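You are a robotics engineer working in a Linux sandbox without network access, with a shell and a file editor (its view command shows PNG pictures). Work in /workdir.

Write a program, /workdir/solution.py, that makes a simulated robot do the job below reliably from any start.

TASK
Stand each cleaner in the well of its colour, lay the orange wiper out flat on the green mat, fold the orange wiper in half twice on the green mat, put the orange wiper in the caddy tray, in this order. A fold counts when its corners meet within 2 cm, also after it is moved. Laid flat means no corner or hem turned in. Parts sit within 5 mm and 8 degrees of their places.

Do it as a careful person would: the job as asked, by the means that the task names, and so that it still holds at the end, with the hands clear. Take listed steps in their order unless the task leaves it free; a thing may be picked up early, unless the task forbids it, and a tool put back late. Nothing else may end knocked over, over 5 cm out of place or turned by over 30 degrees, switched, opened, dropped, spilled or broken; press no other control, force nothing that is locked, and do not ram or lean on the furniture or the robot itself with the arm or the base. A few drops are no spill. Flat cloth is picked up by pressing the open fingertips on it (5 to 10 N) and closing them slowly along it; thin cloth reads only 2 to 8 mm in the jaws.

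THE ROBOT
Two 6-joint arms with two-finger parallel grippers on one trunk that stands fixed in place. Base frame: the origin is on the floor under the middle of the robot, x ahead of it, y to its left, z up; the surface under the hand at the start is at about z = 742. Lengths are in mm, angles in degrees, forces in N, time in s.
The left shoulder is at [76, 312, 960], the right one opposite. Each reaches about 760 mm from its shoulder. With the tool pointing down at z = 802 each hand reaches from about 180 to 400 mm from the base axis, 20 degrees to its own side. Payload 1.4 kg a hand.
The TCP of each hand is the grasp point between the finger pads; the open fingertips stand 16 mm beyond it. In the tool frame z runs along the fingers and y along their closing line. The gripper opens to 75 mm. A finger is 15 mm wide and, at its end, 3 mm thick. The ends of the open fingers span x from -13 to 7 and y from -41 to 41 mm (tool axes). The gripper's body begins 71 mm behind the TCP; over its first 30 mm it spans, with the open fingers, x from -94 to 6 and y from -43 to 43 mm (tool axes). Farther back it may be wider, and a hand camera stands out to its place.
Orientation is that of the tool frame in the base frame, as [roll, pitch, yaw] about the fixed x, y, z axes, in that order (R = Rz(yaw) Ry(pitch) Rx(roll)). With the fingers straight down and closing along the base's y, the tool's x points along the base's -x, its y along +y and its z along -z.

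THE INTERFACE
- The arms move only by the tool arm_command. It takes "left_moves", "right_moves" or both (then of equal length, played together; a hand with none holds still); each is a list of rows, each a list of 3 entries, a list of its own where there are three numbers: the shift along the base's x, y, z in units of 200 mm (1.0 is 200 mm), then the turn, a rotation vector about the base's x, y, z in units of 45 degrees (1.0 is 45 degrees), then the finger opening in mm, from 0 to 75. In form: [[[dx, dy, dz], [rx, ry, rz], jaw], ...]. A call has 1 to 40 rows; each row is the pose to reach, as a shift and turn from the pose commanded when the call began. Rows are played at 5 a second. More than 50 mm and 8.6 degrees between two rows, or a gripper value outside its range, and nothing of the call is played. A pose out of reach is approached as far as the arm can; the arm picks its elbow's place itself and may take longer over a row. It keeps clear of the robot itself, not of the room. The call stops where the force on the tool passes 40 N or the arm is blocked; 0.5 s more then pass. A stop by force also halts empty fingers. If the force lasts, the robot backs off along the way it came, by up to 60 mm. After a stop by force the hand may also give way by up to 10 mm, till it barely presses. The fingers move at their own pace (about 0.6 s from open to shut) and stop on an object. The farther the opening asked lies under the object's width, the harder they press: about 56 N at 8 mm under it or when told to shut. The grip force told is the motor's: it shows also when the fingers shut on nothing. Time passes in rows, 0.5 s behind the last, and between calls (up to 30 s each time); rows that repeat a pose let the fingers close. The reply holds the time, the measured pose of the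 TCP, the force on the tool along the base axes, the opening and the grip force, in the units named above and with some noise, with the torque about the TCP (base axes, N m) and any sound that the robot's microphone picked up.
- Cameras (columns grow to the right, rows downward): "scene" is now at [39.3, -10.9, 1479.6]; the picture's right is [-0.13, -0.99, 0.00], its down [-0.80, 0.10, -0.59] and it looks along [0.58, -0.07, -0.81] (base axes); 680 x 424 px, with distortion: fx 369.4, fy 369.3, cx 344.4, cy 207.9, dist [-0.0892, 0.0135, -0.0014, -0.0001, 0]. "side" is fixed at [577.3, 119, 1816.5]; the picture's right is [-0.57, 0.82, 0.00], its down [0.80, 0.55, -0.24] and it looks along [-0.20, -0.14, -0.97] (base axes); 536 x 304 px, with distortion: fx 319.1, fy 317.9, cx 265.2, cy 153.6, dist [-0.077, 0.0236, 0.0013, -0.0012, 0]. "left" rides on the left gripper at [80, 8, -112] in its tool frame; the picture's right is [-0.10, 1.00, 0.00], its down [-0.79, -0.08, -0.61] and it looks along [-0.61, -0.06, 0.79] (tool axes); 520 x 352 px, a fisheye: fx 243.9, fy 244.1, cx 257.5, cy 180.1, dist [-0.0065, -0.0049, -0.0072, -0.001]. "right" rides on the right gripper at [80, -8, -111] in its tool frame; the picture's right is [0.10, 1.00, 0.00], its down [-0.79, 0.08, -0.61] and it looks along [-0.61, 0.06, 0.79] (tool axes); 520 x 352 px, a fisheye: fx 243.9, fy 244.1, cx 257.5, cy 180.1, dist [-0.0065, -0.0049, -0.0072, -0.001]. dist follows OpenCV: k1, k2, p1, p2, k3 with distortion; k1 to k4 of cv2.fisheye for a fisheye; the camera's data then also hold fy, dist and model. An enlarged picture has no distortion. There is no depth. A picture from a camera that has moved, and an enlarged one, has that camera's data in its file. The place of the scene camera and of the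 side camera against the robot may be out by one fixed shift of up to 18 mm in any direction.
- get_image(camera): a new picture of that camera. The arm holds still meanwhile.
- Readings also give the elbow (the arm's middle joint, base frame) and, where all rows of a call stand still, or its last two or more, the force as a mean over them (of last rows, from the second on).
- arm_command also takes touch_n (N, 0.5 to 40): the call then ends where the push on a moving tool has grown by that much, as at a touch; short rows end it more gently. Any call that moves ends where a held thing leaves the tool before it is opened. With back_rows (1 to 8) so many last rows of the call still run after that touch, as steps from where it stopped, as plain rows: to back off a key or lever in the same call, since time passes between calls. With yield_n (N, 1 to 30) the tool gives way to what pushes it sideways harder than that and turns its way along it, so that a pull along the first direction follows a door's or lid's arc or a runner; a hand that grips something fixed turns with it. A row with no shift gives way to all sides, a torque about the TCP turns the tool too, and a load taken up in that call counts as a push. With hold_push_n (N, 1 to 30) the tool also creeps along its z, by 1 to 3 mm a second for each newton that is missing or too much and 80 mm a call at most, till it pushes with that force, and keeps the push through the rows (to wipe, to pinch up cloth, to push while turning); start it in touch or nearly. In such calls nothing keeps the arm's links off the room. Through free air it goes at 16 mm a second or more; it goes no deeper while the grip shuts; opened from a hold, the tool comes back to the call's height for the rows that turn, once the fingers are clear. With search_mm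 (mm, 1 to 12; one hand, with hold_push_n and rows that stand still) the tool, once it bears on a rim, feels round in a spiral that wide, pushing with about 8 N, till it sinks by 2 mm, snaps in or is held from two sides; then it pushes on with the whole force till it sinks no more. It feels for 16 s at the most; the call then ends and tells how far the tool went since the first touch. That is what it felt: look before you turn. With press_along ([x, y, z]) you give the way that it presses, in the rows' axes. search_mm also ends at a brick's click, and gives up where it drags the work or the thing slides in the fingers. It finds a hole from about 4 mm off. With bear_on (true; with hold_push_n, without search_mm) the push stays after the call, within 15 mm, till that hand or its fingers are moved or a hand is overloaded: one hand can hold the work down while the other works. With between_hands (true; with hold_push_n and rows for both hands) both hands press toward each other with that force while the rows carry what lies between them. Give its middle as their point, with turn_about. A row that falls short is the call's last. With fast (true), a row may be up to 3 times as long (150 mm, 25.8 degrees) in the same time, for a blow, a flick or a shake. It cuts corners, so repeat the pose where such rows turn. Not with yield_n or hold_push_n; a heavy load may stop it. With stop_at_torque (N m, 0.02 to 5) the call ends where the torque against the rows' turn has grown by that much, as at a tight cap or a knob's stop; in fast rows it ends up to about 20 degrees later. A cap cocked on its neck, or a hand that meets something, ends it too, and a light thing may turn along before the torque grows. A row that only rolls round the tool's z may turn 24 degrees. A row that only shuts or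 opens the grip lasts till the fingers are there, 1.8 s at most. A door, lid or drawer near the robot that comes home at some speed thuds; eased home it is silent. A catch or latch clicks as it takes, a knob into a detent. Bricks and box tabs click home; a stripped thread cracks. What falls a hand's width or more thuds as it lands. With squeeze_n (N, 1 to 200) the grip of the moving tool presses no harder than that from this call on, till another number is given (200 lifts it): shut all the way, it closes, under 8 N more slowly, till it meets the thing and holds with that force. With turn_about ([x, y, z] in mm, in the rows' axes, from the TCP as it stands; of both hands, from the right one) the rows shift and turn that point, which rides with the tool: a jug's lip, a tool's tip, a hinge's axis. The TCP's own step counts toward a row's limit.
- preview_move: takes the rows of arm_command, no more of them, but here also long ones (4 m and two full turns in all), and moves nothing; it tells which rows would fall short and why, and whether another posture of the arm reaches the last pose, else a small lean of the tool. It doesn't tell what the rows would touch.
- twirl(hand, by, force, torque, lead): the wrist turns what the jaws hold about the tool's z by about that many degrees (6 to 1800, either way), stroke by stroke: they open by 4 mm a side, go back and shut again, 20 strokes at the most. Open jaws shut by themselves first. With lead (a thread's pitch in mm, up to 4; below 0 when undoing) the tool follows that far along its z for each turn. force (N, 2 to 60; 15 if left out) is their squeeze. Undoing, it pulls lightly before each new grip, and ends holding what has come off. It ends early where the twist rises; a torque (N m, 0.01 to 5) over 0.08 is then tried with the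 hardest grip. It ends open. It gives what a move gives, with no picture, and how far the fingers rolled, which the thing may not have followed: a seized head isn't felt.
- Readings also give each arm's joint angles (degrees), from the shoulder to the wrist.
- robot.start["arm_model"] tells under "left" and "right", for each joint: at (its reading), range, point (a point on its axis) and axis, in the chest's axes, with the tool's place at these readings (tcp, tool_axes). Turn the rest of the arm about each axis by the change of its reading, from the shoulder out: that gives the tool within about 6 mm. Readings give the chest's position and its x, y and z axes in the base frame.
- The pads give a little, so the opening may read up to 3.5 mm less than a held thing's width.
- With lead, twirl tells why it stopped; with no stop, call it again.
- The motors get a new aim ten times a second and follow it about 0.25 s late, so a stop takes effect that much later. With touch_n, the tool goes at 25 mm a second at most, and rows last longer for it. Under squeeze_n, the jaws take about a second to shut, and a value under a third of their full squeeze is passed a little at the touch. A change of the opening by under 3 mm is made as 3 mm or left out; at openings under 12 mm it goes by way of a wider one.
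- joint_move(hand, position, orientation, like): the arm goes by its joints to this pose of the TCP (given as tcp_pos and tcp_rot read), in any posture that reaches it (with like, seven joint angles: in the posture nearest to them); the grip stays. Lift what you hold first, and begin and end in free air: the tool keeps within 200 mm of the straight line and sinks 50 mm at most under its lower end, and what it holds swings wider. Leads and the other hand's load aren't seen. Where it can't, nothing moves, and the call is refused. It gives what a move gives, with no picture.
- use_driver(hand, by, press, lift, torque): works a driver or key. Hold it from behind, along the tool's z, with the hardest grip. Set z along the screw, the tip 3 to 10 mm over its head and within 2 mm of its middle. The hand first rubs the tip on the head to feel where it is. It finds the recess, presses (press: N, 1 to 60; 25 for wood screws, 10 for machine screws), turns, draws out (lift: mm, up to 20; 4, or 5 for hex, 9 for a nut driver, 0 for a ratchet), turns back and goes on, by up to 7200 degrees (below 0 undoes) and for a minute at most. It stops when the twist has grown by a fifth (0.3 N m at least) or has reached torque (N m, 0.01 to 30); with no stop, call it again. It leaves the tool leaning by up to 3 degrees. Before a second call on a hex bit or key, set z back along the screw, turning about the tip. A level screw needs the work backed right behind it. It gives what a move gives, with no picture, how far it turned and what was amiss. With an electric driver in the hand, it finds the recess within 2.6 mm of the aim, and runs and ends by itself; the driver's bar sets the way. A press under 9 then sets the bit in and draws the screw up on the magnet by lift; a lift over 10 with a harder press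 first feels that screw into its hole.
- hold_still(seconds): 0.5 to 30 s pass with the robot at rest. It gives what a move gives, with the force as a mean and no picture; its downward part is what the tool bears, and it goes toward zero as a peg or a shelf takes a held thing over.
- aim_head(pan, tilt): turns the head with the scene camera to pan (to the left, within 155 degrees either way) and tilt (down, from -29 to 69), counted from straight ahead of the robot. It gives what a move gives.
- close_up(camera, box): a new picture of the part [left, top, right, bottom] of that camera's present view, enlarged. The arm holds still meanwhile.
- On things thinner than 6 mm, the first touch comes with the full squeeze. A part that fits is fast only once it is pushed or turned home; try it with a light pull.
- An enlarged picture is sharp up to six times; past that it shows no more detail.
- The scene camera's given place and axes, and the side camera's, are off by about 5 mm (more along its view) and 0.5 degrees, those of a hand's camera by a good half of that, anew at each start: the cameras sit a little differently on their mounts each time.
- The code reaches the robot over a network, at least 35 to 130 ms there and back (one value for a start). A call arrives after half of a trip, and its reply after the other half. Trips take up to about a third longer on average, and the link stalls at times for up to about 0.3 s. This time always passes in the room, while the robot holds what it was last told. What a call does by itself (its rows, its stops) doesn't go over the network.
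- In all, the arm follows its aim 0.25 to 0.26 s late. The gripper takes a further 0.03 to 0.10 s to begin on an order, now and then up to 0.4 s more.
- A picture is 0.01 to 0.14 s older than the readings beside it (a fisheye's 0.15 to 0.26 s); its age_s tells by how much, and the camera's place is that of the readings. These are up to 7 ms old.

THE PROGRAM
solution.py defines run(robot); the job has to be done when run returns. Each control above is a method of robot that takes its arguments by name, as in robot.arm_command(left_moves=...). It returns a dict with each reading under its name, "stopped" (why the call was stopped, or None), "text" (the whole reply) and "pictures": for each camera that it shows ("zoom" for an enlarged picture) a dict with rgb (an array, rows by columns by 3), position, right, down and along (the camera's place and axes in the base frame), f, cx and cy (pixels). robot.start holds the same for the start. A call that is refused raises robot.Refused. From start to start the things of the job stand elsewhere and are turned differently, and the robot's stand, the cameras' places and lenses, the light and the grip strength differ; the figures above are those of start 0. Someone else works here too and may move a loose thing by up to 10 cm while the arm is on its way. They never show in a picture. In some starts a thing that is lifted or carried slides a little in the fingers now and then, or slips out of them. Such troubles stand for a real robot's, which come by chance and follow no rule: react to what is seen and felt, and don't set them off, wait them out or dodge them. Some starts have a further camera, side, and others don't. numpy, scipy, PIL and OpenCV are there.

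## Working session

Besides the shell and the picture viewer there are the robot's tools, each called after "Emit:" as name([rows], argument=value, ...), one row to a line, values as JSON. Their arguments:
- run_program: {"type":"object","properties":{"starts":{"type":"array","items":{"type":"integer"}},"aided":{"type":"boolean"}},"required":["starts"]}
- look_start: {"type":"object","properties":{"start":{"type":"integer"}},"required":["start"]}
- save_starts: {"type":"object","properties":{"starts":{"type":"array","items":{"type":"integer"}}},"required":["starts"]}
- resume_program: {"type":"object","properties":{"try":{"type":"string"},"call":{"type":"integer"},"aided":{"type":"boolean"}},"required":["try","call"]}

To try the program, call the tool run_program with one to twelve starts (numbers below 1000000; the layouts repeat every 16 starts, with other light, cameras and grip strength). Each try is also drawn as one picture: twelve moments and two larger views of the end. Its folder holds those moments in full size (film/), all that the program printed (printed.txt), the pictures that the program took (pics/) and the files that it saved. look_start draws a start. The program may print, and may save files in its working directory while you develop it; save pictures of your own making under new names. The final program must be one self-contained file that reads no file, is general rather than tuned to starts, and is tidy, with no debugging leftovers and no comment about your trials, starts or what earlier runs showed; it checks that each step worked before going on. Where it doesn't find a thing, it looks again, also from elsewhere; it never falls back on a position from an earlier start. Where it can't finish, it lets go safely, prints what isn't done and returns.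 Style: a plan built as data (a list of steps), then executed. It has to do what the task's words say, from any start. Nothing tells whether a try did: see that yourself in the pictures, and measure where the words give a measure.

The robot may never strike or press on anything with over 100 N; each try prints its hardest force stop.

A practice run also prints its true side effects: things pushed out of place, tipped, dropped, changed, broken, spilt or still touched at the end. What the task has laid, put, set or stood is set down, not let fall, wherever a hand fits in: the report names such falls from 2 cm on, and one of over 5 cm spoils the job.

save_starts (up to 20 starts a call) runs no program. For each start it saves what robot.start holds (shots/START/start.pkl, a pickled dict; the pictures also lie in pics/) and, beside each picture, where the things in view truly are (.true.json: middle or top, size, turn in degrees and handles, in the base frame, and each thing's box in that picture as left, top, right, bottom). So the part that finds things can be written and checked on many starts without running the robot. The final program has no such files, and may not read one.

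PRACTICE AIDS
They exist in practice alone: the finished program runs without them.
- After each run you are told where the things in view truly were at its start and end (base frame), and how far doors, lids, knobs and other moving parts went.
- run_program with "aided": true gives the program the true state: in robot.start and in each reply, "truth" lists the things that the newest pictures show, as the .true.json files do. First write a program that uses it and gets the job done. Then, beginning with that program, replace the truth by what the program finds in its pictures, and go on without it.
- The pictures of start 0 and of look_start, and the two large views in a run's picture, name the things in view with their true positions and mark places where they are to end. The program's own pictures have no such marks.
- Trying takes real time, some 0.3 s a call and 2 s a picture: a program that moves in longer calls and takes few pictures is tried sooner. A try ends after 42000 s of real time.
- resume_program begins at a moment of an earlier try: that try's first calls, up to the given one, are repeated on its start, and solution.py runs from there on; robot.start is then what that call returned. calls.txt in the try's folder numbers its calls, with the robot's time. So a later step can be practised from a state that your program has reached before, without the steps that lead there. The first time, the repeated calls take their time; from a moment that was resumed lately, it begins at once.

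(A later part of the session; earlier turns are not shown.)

```bash
cd /workdir; cat > mont.py <<'EOF'
import sys
from PIL import Image, ImageDraw
def mont(files,out,cols=2,scale=1.0):
    ims=[Image.open(f).convert('RGB') for f in files]
    ims=[i.resize((int(i.width*scale),int(i.height*scale)),Image.LANCZOS) if scale!=1 else i for i in ims]
    w=max(i.width for i in ims);h=max(i.height for i in ims)
    rows=(len(ims)+cols-1)//cols
    M=Image.new('RGB',(w*cols,h*rows))
    for k,i in enumerate(ims):
        M.paste(i,((k%cols)*w,(k//cols)*h))
        d=ImageDraw.Draw(M); n=files[k].split('/'); lab=(n[1][:18]+' ' if len(n)>2 else '')+n[-1]
        d.rectangle([(k%cols)*w,(k//cols)*h,(k%cols)*w+6*len(lab)+4,(k//cols)*h+12],fill=(0,0,0))
        d.text(((k%cols)*w+2,(k//cols)*h),lab,fill=(255,255,0))
    M.save(out)
if __name__=='__main__':
    mont(sys.argv[4:],sys.argv[1],int(sys.argv[2]),float(sys.argv[3]))
EOF
python3 mont.py v/m.png 2 1 runs/002_start0/pics/00[4-9]*.png
```

```text
(no output)
```

View /workdir/v/m.png

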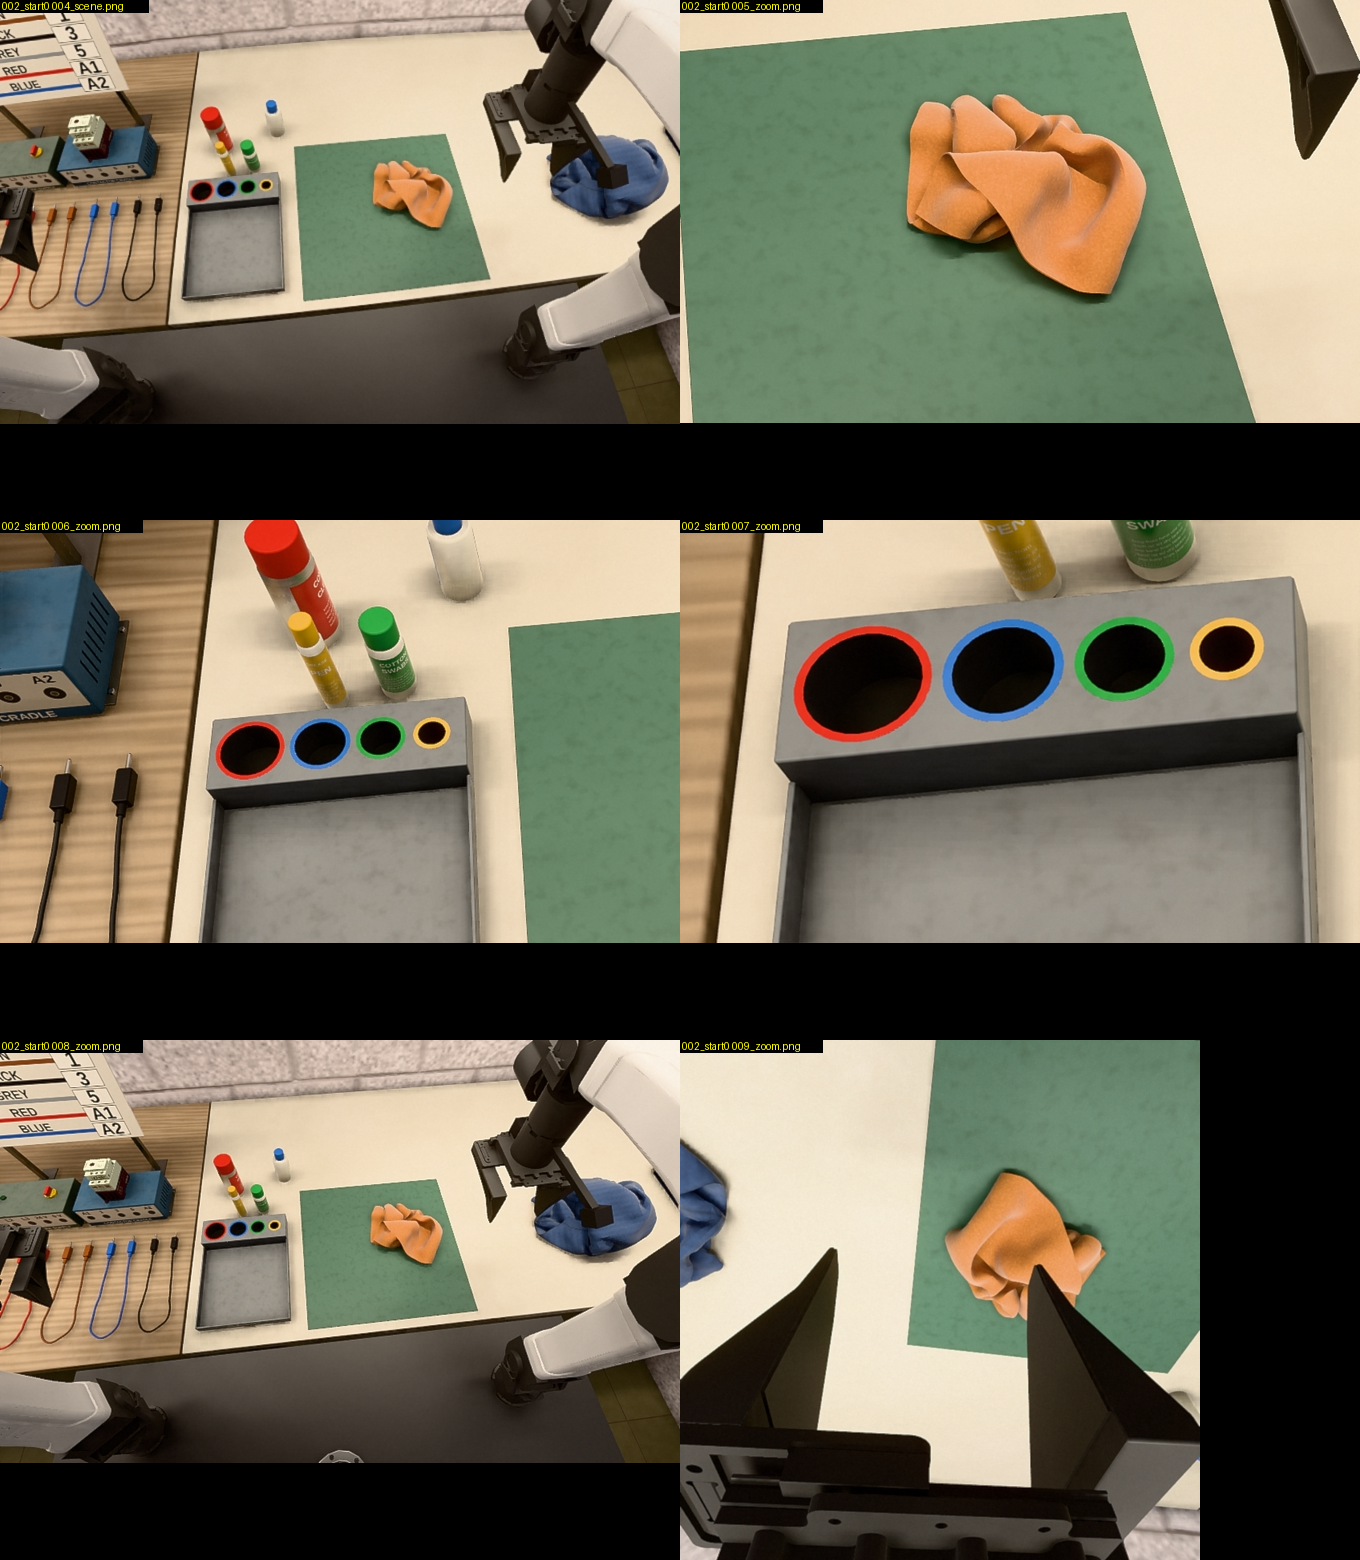

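View /workdir/runs/002_start0/film.png

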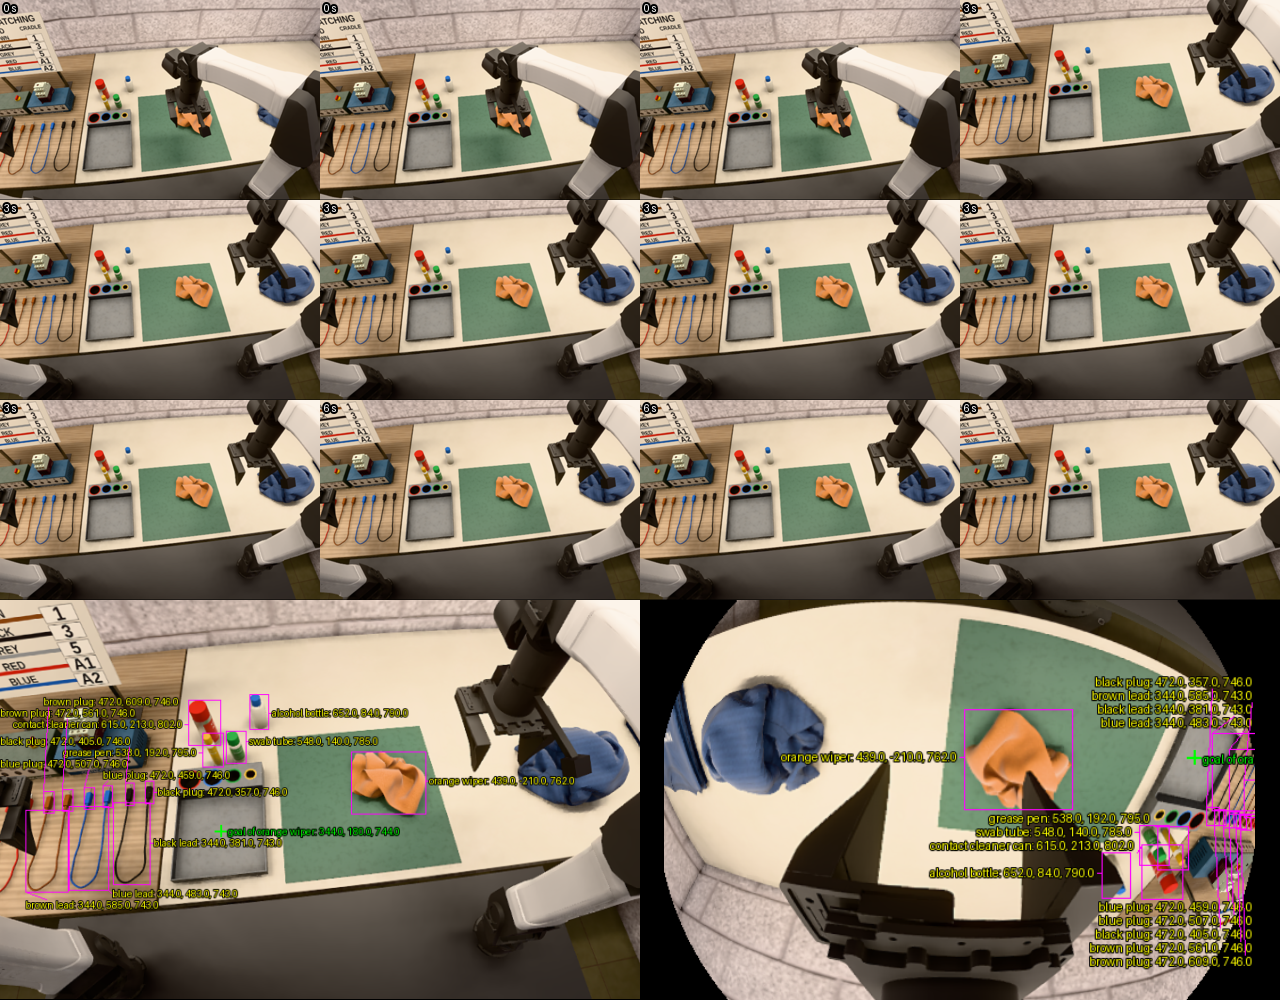

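```bash
mkdir -p /workdir/dev; cd /workdir
cat > dev/lib0.py <<'EOF'
import numpy as np, cv2, pickle, json
from scipy.spatial.transform import Rotation as Rot
A=np.array
def unit(v): v=np.asarray(v,float); return v/np.linalg.norm(v)
def rotv(v): return Rot.from_rotvec(v).as_matrix()
def tool(az=0.,tilt=0.,spin=0.):
    """fingers lean by tilt from straight down toward azimuth az; spin about own axis (ccw from above)"""
    return Rot.from_euler('ZYZ',[az,-tilt,spin],degrees=True).as_matrix()@np.diag([-1.,1,-1])
class Cam:
    def __init__(s,p):
        s.rgb=p.get('rgb'); s.pos=A(p['position'],float)
        R=A([p['right'],p['down'],p['along']],float).T
        u,_,vt=np.linalg.svd(R); s.R=u@vt
        s.K=A([[p['f'],0,p['cx']],[0,p.get('fy',p['f']),p['cy']],[0,0,1.]])
        s.dist=A(p['dist'],float) if p.get('dist') is not None else np.zeros(5); s.fish=p.get('model')=='fisheye'
    def project(s,P):
        P=A(P,float); q=((P.reshape(-1,3)-s.pos)@s.R).reshape(-1,1,3)
        z=np.zeros(3)
        uv=(cv2.fisheye.projectPoints(q,z,z,s.K,s.dist) if s.fish else cv2.projectPoints(q,z,z,s.K,s.dist))[0]
        return uv.reshape(P.shape[:-1]+(2,))
    def rays(s,uv):
        uv=A(uv,float); q=uv.reshape(-1,1,2)
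        n=(cv2.fisheye.undistortPoints(q,s.K,s.dist) if s.fish else cv2.undistortPointsIter(q,s.K,s.dist,None,None,(3,20,1e-8))).reshape(-1,2)
        d=np.c_[n,np.ones(len(n))]@s.R.T
        d/=np.linalg.norm(d,axis=1,keepdims=True)
        return d.reshape(uv.shape[:-1]+(3,))
    def onz(s,uv,z):
        d=s.rays(uv); return s.pos+d*((z-s.pos[2])/d[...,2])[...,None]
def loadcam(f):
    from PIL import Image
    p=json.load(open(f[:-4]+'.json')); p['rgb']=A(Image.open(f).convert('RGB')); return Cam(p)
class Bot:
    def __init__(s,robot):
        s.r=robot; s.st=dict(robot.start); s.jaw={h:s.st[h+'_width'] for h in('left','right')}; s.n=0; s.log=[]
        for h in s.jaw:
            if s.jaw[h]<12: s.jaw[h]=0
    def call(s,name,**k):
        r=getattr(s.r,name)(**k); s.n+=1; s.st.update(r); s.st['stopped']=r.get('stopped'); return r
    def pos(s,h): return A(s.st[h+'_tcp_pos'],float)
    def rot(s,h): return Rot.from_euler('xyz',s.st[h+'_tcp_rot'],degrees=True).as_matrix()
    def path(s,paths,jaw=None,**k):
        """paths: hand -> list of (pos,R[,jaw]) one per row"""
        args={}
        for h,pl in paths.items():
            p0,R0=s.pos(h),s.rot(h); rows=[]
            for e in pl:
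                j=e[2] if len(e)>2 else s.jaw[h]
                rows.append([((e[0]-p0)/200).tolist(),(Rot.from_matrix(e[1]@R0.T).as_rotvec(degrees=True)/45).tolist(),float(j)])
            s.jaw[h]=j; args[h+'_moves']=rows
        r=s.call('arm_command',**args,**k)
        if r['stopped']: print('  stopped:',r['stopped'])
        return r
    def go(s,step=35,turn=7.,hold=0,opts={},**goals):
        """goals: hand=(pos,R,jaw) any may be None"""
        G={};n=1
        for h,g in goals.items():
            g=tuple(g)+(None,)*3
            p=s.pos(h) if g[0] is None else A(g[0],float); R=s.rot(h) if g[1] is None else g[1]; j=s.jaw[h] if g[2] is None else g[2]
            w=Rot.from_matrix(R@s.rot(h).T).as_rotvec()
            G[h]=(p,w,j); n=max(n,int(np.ceil(np.linalg.norm(p-s.pos(h))/step)),int(np.ceil(np.degrees(np.linalg.norm(w))/turn)))
        n=min(n,40-hold)
        ts=[(i+1)/n for i in range(n)]+[1]*hold
        return s.path({h:[(s.pos(h)+(p-s.pos(h))*t,rotv(w*t)@s.rot(h),j) for t in ts] for h,(p,w,j) in G.items()},**opts)
    def pic(s,cam):
        r=s.call('get_image',camera=cam); c=Cam(r['pictures'][cam]); s.note(cam); s.full=getattr(s,'full',{}); s.full[cam]=c; return c
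    def zoom(s,cam,box):
        r=s.call('close_up',camera=cam,box=[int(b) for b in box]); s.note('zoom'); return Cam(r['pictures']['zoom'])
    def note(s,cam):
        s.log.append((s.n,cam,{k:v for k,v in s.st.items() if k not in('pictures','text')})); pickle.dump(s.log,open('log.pkl','wb'))
    def truth(s,name):
        for t in s.st.get('truth',[]):
            if t['name']==name: return t
    def show(s,h,tag=''):
        st=s.st; print(s.n,tag,h,'t',st['t'],st[h+'_tcp_pos'],st[h+'_tcp_rot'],'F',st[h+'_ft_force'],'w',st[h+'_width'],st[h+'_gripper_force'],'q',st[h+'_joint angles'])
EOF
cat > solution.py <<'EOF'
import sys; sys.path.insert(0,'/workdir/dev')
from lib0 import *
def run(robot):
    b=Bot(robot); b.pic('scene')
    mat=A(b.truth('green mat')['top'])
    b.call('aim_head',pan=-7,tilt=62)
    # look at the right gripper with the left camera
    b.go(right=([330,-60,950],tool(0,0),75),left=([330,330,1000],tool(-40,20),75))
    b.go(left=([330,200,1000],tool(-80,45),75)); b.show('left'); b.pic('left'); b.zoom('left',[140,0,380,240]); b.pic('scene')
    b.go(right=([330,-60,950],tool(0,0,90),75)); b.show('right'); b.zoom('left',[140,0,380,240]); b.pic('scene')
    b.go(left=([300,400,1000],tool(0,0),75))
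    for h,poses in (('right',[([400,-150,1000],0,10),([300,-200,1000],0,0),([450,-100,1000],30,20),([450,-300,980],-20,15),([350,-50,950],40,20),([400,-150,1000],0,10),([300,-250,900],20,30),([420,-150,880],0,0),([400,-150,1000],0,10)]),
                    ('left',[([400,0,1000],-40,20),([350,-50,1000],-60,20),([450,-50,1000],-40,30),([350,-100,950],-50,30),([400,0,1000],-40,20),([400,100,950],-70,30),([400,0,1000],-40,20)])):
        for p,az,t in poses:
            b.go(**{h:(p,tool(az,t),0)}); b.show(h); b.pic(h); b.pic('scene')
        b.go(**{h:([280,-380 if h=='right' else 400,1000],tool(0,0),75)})
EOF
```

```text
(no output)
```

Emit:
run_program(starts=[0,16], aided=true)

```text
start 0: the program ran to its end; ended at 52 s after 61 calls; force stops 0; side effects: none; picture: runs/003_start0/film.png
truly, at the start (base frame, mm): contact cleaner can middle [615.0, 213.0, 802.0], turned 18.0 degrees; alcohol bottle middle [652.0, 84.0, 790.0], turned 108.0 degrees; swab tube middle [548.0, 140.0, 785.0], turned -62.0 degrees; grease pen middle [538.0, 192.0, 795.0], turned -80.0 degrees; orange wiper middle [439.0, -210.0, 762.0], its own corners [[526.0, -153.0, 743.0], [497.0, -240.0, 743.0], [386.0, -220.0, 743.0], [422.0, -128.0, 752.0]], 26% lying open; green mat top [410.0, -145.0, 742.0], turned 90.0 degrees; caddy tray top [344.0, 180.0, 744.0], turned 90.0 degrees; blue lead middle [344.0, 483.0, 743.0]; black lead middle [344.0, 381.0, 743.0]; brown lead middle [344.0, 585.0, 743.0]; blue plug middle [472.0, 459.0, 746.0], turned -90.0 degrees; blue plug middle [472.0, 507.0, 746.0], turned -90.0 degrees; black plug middle [472.0, 405.0, 746.0], turned -90.0 degrees; brown plug middle [472.0, 561.0, 746.0], turned -90.0 degrees;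 black plug middle [472.0, 357.0, 746.0], turned -90.0 degrees; brown plug middle [472.0, 609.0, 746.0], turned -90.0 degrees
truly, at the end (base frame, mm): contact cleaner can middle [615.0, 213.0, 802.0], turned 18.0 degrees; alcohol bottle middle [652.0, 84.0, 790.0], turned 108.0 degrees; swab tube middle [548.0, 140.0, 785.0], turned -62.0 degrees; grease pen middle [538.0, 192.0, 795.0], turned -80.0 degrees; orange wiper middle [439.0, -210.0, 762.0], its own corners [[526.0, -153.0, 743.0], [497.0, -240.0, 743.0], [386.0, -220.0, 743.0], [422.0, -128.0, 752.0]], 26% lying open; green mat top [410.0, -145.0, 742.0], turned 90.0 degrees; caddy tray top [344.0, 180.0, 744.0], turned 90.0 degrees; black lead middle [344.0, 381.0, 743.0]; blue lead middle [344.0, 483.0, 743.0]; black plug middle [472.0, 405.0, 746.0], turned -90.0 degrees; black plug middle [472.0, 357.0, 746.0], turned -90.0 degrees; blue plug middle [472.0, 459.0, 746.0], turned -90.0 degrees; brown lead middle [344.0, 585.0, 743.0]; blue plug middle [472.0, 507.0, 746.0], turned -90.0 degrees; brown plug middle [472.0, 561.0, 746.0], turned -90.0 degrees; cleaning caddy middle [375.0, 180.0, 759.0], turned -90.0 degrees
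4  left t 5.4 [329.7, 200.9, 998.3] [179.6, 44.9, 99.9] F [-3.2, -0.3, -1.7] w 74.9 0.2 q [3.3, -7.6, 0.0, 111.9, 62.4, 46.7, -71.3]
8  right t 8.9 [329.0, -58.9, 946.2] [179.8, -0.4, -90.5] F [-1.6, -1.3, -2.6] w 74.9 0.2 q [46.7, 27.5, 0.0, 78.1, 74.8, 90.1, -42.8]
12  right t 15.8 [398.5, -148.6, 1000.7] [-180.0, 10.1, -179.2] F [-2.2, -0.3, -1.6] w 0.0 42.8 q [23.3, 23.0, 0.0, 71.1, 76.5, 93.9, 22.1]
15  right t 17.4 [304.3, -200.3, 1001.3] [-179.6, 0.3, 179.4] F [3.2, 0.7, 1.5] w 0.0 42.8 q [19.3, 7.2, 0.0, 92.0, 80.7, 90.5, 19.8]
18  right t 19.4 [445.2, -102.5, 999.4] [-179.9, 19.6, -150.0] F [-3.4, -2.0, -2.9] w 0.0 43.3 q [27.1, 28.5, 0.0, 64.1, 67.8, 89.1, -2.8]
21  right t 21.9 [451.5, -300.1, 982.2] [179.7, 15.6, 160.6] F [-2.2, -0.6, 0.0] w 0.0 43.4 q [0.0, 21.9, 0.0, 77.1, 66.1, 94.8, 18.7]
24  right t 24.5 [349.3, -50.4, 947.9] [-179.7, 19.6, -140.6] F [-0.4, -0.3, 0.4] w 0.0 42.7 q [41.0, 15.8, 0.0, 93.6, 51.0, 90.9, 1.5]
27  right t 26.5 [401.6, -147.1, 1002.2] [179.4, 9.9, -179.4] F [-4.5, -1.7, -1.3] w 0.0 43.5 q [23.0, 23.9, 0.0, 69.5, 77.2, 93.2, 22.1]
30  right t 28.6 [300.3, -252.0, 898.2] [-179.7, 29.7, -160.9] F [0.9, 1.3, 0.5] w 0.0 42.8 q [9.9, -21.2, 0.0, 142.8, 29.0, 85.8, -8.0]
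33  right t 30.6 [419.2, -150.4, 881.0] [179.7, 0.5, -179.1] F [-3.9, -2.1, -0.3] w 0.0 42.9 q [20.4, 37.4, 0.0, 77.4, 64.7, 89.9, 19.6]
36  right t 32.4 [399.9, -145.5, 998.0] [179.8, 9.6, 179.8] F [-1.2, -1.7, -1.8] w 0.0 42.5 q [23.4, 24.0, 0.0, 70.4, 76.8, 93.6, 23.3]
40  left t 38.0 [401.8, 2.5, 1001.3] [-179.6, 19.8, 140.9] F [-4.4, 4.3, -2.5] w 0.0 42.9 q [41.0, 34.4, 0.0, 54.6, 71.2, 90.2, 1.7]
43  left t 39.4 [349.0, -48.6, 999.6] [179.5, 19.7, 120.1] F [-4.9, 3.7, -2.6] w 0.0 42.7 q [50.2, 34.4, 0.0, 54.9, 71.2, 87.3, -9.1]
46  left t 41.1 [451.3, -52.4, 999.6] [179.9, 29.9, 139.2] F [5.0, -4.8, 1.7] w 0.0 42.8 q [42.1, 45.1, 0.0, 39.3, 65.7, 90.7, 1.1]
49  left t 43.0 [349.1, -99.0, 949.0] [-179.9, 29.5, 129.9] F [4.0, -4.9, 1.3] w 0.0 42.9 q [54.4, 32.2, 0.0, 72.4, 46.0, 92.0, 3.7]
52  left t 44.6 [399.6, 0.6, 1002.1] [179.7, 20.9, 140.5] F [-2.4, 0.3, -1.7] w 0.0 42.8 q [41.6, 32.9, 0.0, 56.9, 69.3, 91.1, 2.0]
55  left t 46.4 [399.3, 99.6, 949.0] [-179.8, 29.4, 110.1] F [3.5, -1.0, 0.7] w 0.0 43.2 q [26.2, 14.1, 0.0, 96.9, 47.0, 70.0, -39.9]
58  left t 48.3 [399.4, -0.7, 1001.8] [-179.9, 20.6, 139.3] F [-4.5, 4.0, -2.4] w 0.0 43.1 q [41.5, 33.5, 0.0, 55.9, 69.9, 90.2, 0.8]

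start 16: the program ran to its end; ended at 47 s after 61 calls; force stops 0; side effects: none; picture: runs/003_start16/film.png
truly, at the start (base frame, mm): contact cleaner can middle [615.0, 213.0, 802.0], turned 18.0 degrees; alcohol bottle middle [652.0, 84.0, 790.0], turned 108.0 degrees; swab tube middle [548.0, 140.0, 785.0], turned -62.0 degrees; grease pen middle [538.0, 192.0, 795.0], turned -80.0 degrees; orange wiper middle [439.0, -210.0, 762.0], its own corners [[526.0, -153.0, 743.0], [497.0, -240.0, 743.0], [386.0, -220.0, 743.0], [422.0, -129.0, 752.0]], 26% lying open; green mat top [410.0, -145.0, 742.0], turned 90.0 degrees; caddy tray top [344.0, 180.0, 744.0], turned 90.0 degrees; cleaning caddy middle [375.0, 180.0, 759.0], turned -90.0 degrees; black lead middle [344.0, 381.0, 743.0]; black plug middle [472.0, 357.0, 746.0], turned -90.0 degrees; black plug middle [472.0, 405.0, 746.0], turned -90.0 degrees; blue lead middle [344.0, 483.0, 743.0]; blue plug middle [472.0, 459.0, 746.0], turned -90.0 degrees
truly, at the end (base frame, mm): contact cleaner can middle [615.0, 213.0, 802.0], turned 18.0 degrees; alcohol bottle middle [652.0, 84.0, 790.0], turned 108.0 degrees; swab tube middle [548.0, 140.0, 785.0], turned -62.0 degrees; grease pen middle [538.0, 192.0, 795.0], turned -80.0 degrees; orange wiper middle [439.0, -210.0, 762.0], its own corners [[526.0, -153.0, 743.0], [497.0, -240.0, 743.0], [386.0, -220.0, 743.0], [422.0, -129.0, 752.0]], 26% lying open; green mat top [410.0, -145.0, 742.0], turned 90.0 degrees; caddy tray top [344.0, 180.0, 744.0], turned 90.0 degrees; black lead middle [344.0, 381.0, 743.0]; blue lead middle [344.0, 483.0, 743.0]; black plug middle [472.0, 405.0, 746.0], turned -90.0 degrees; black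 plug middle [472.0, 357.0, 746.0], turned -90.0 degrees; blue plug middle [472.0, 459.0, 746.0], turned -90.0 degrees; brown lead middle [344.0, 585.0, 743.0]; blue plug middle [472.0, 507.0, 746.0], turned -90.0 degrees; brown plug middle [472.0, 561.0, 746.0], turned -90.0 degrees; cleaning caddy middle [375.0, 180.0, 759.0], turned -90.0 degrees
4  left t 5.1 [329.6, 199.5, 1000.5] [179.7, 45.1, 99.8] F [-0.8, -0.7, -0.5] w 75.0 0.1 q [3.4, -7.5, 0.0, 111.4, 62.9, 46.5, -71.5]
8  right t 8.4 [330.2, -60.3, 949.0] [-179.8, 0.0, -90.4] F [3.3, 2.9, 0.6] w 75.0 0.0 q [46.4, 26.8, 0.0, 78.4, 74.7, 90.1, -43.2]
12  right t 14.8 [400.1, -149.2, 999.9] [180.0, 10.0, -179.4] F [-3.1, -1.1, -2.0] w 0.0 43.3 q [23.0, 23.3, 0.0, 70.8, 76.5, 93.8, 22.1]
15  right t 16.2 [299.5, -200.0, 1000.0] [-179.6, 0.3, 179.5] F [3.6, 1.6, 1.8] w 0.0 43.3 q [19.6, 6.2, 0.0, 93.5, 80.3, 90.4, 20.1]
18  right t 18.1 [447.8, -101.7, 1002.3] [179.8, 19.5, -150.5] F [-4.8, -2.5, -2.4] w 0.0 42.9 q [26.9, 29.6, 0.0, 61.8, 69.1, 89.0, -2.4]
21  right t 20.3 [453.1, -300.3, 978.0] [179.6, 15.5, 160.8] F [-4.4, 0.2, -1.8] w 0.0 43.0 q [-0.1, 22.4, 0.0, 77.5, 65.4, 94.6, 18.4]
24  right t 22.8 [348.3, -50.5, 951.2] [-179.3, 19.6, -140.4] F [-0.9, -0.5, -0.8] w 0.0 43.2 q [41.2, 15.6, 0.0, 93.2, 51.7, 91.2, 1.6]
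27  right t 24.6 [400.5, -146.5, 999.4] [179.3, 10.3, -179.4] F [0.4, -0.7, -0.8] w 0.0 43.3 q [23.2, 23.1, 0.0, 71.2, 75.9, 93.3, 22.3]
30  right t 26.5 [300.2, -251.5, 900.0] [-179.6, 29.6, -160.7] F [0.7, -0.2, 1.4] w 0.0 43.1 q [10.0, -21.3, 0.0, 142.4, 29.5, 85.8, -8.1]
33  right t 28.3 [419.7, -151.8, 880.1] [-180.0, 0.4, -179.7] F [-3.7, -2.0, -0.1] w 0.0 43.3 q [20.2, 37.6, 0.0, 77.2, 64.8, 90.1, 19.9]
36  right t 29.8 [403.0, -147.4, 998.6] [179.5, 9.7, -179.9] F [3.5, 0.9, -0.8] w 0.0 43.3 q [22.9, 24.3, 0.0, 69.9, 76.7, 93.2, 22.4]
40  left t 35.1 [400.1, -1.9, 1000.9] [-179.7, 20.2, 140.6] F [-3.9, 4.2, -2.5] w 0.0 43.7 q [41.5, 34.4, 0.0, 54.8, 70.6, 90.4, 2.0]
43  left t 36.3 [352.3, -48.4, 1000.0] [179.5, 20.1, 120.1] F [-1.9, 3.0, -1.0] w 0.0 42.8 q [49.8, 34.6, 0.0, 54.6, 70.9, 87.0, -9.5]
46  left t 37.8 [445.3, -49.2, 997.1] [-180.0, 29.3, 139.0] F [-4.2, 3.5, -2.6] w 0.0 43.3 q [42.3, 43.0, 0.0, 43.4, 64.3, 90.7, 1.2]
49  left t 39.2 [352.5, -103.0, 949.0] [-179.6, 29.8, 130.6] F [1.4, -0.5, 0.1] w 0.0 43.7 q [54.3, 33.2, 0.0, 70.8, 46.2, 92.0, 4.2]
52  left t 40.8 [400.3, 2.5, 1001.4] [179.4, 21.0, 140.3] F [-0.2, -0.5, 0.7] w 0.0 42.9 q [41.4, 32.5, 0.0, 57.8, 68.7, 91.2, 1.6]
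55  left t 42.5 [398.4, 99.3, 949.5] [-179.6, 29.1, 110.3] F [3.9, -1.1, 0.7] w 0.0 43.0 q [26.3, 14.2, 0.0, 96.6, 47.5, 70.1, -39.7]
58  left t 44.2 [401.2, -1.1, 1001.0] [-180.0, 20.6, 139.2] F [-3.3, 3.7, -2.4] w 0.0 43.2 q [41.5, 33.8, 0.0, 55.7, 69.9, 90.3, 0.6]
```

```bash
cd /workdir; P=runs/003_start0/pics; python3 mont.py v/m.png 3 0.8 $P/005* $P/006* $P/009* $P/010* $P/013* $P/014* $P/034* $P/041* $P/042*
```

```text
Traceback (most recent call last):
  File "/workdir/mont.py", line 16, in <module>
    mont(sys.argv[4:],sys.argv[1],int(sys.argv[2]),float(sys.argv[3]))
    ~~~~^^^^^^^^^^^^^^^^^^^^^^^^^^^^^^^^^^^^^^^^^^^^^^^^^^^^^^^^^^^^^^
  File "/workdir/mont.py", line 4, in mont
    ims=[Image.open(f).convert('RGB') for f in files]
         ~~~~~~~~~~^^^
FileNotFoundError: [Errno 2] No such file or directory: 'runs/003_start0/pics/005*'
```

View /workdir/v/m.png

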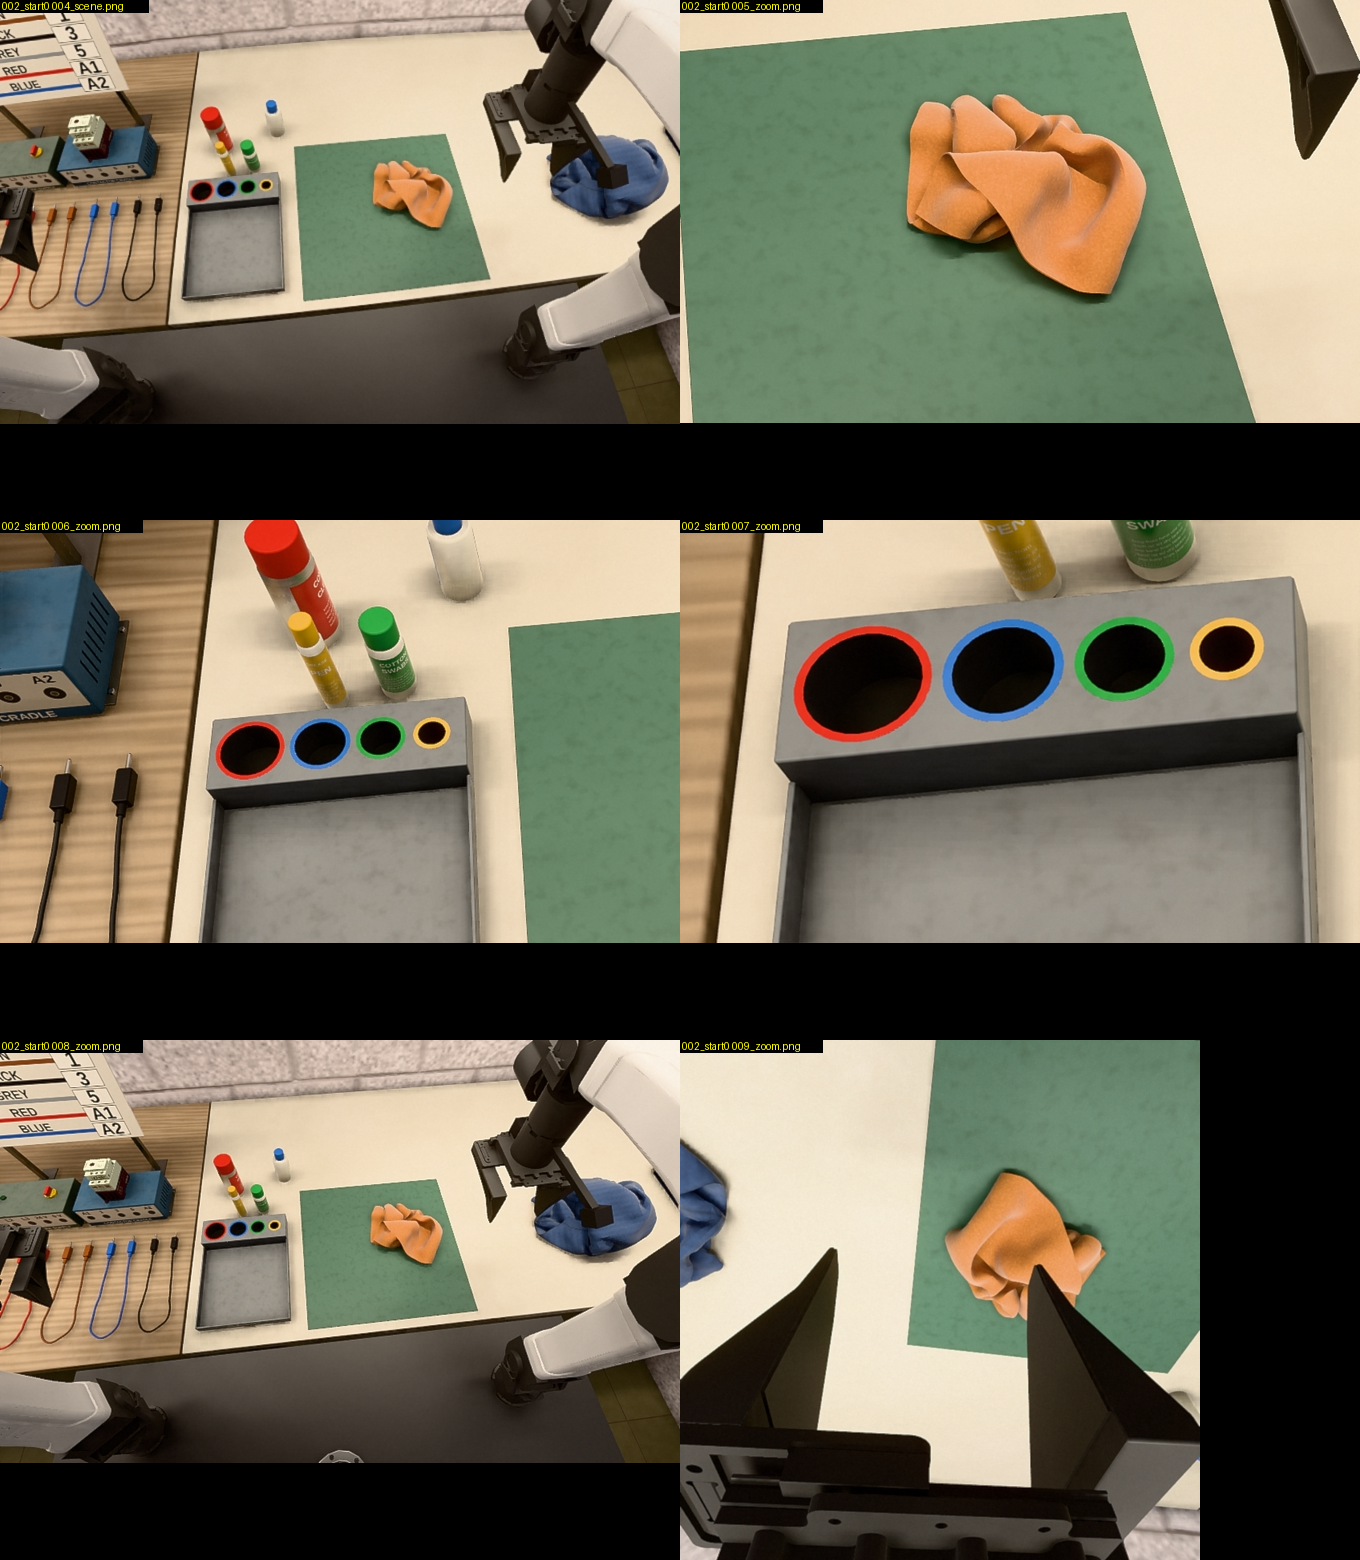

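```bash
cd /workdir; P=runs/003_start0/pics; ls $P/*.png | xargs -n1 basename | tr '\n' ' '; head -12 runs/003_start0/calls.txt
```

```text
000_left.png 000_right.png 000_scene.png 000_side.png 001_scene.png 006_left.png 007_zoom.png 008_scene.png 010_zoom.png 011_scene.png 015_right.png 016_scene.png 018_right.png 019_scene.png 021_right.png 022_scene.png 024_right.png 025_scene.png 027_right.png 028_scene.png 030_right.png 031_scene.png 033_right.png 034_scene.png 036_right.png 037_scene.png 039_right.png 040_scene.png 044_left.png 045_scene.png 047_left.png 048_scene.png 050_left.png 051_scene.png 053_left.png 054_scene.png 056_left.png 057_scene.png 059_left.png 060_scene.png 062_left.png 063_scene.png 1 0.1 s get_image
2 1.3 s aim_head
3 3.3 s arm_command
4 5.4 s arm_command
5 5.5 s get_image
6 5.6 s close_up
7 5.7 s get_image
8 8.9 s arm_command
9 9.2 s close_up
10 9.3 s get_image
11 12.5 s arm_command
12 15.8 s arm_command
```

```bash
cd /workdir; P=runs/003_start0/pics; python3 mont.py v/m.png 3 0.8 $P/{006,007,008,010,011,015,016,044,045}*.png
```

```text
(no output)
```

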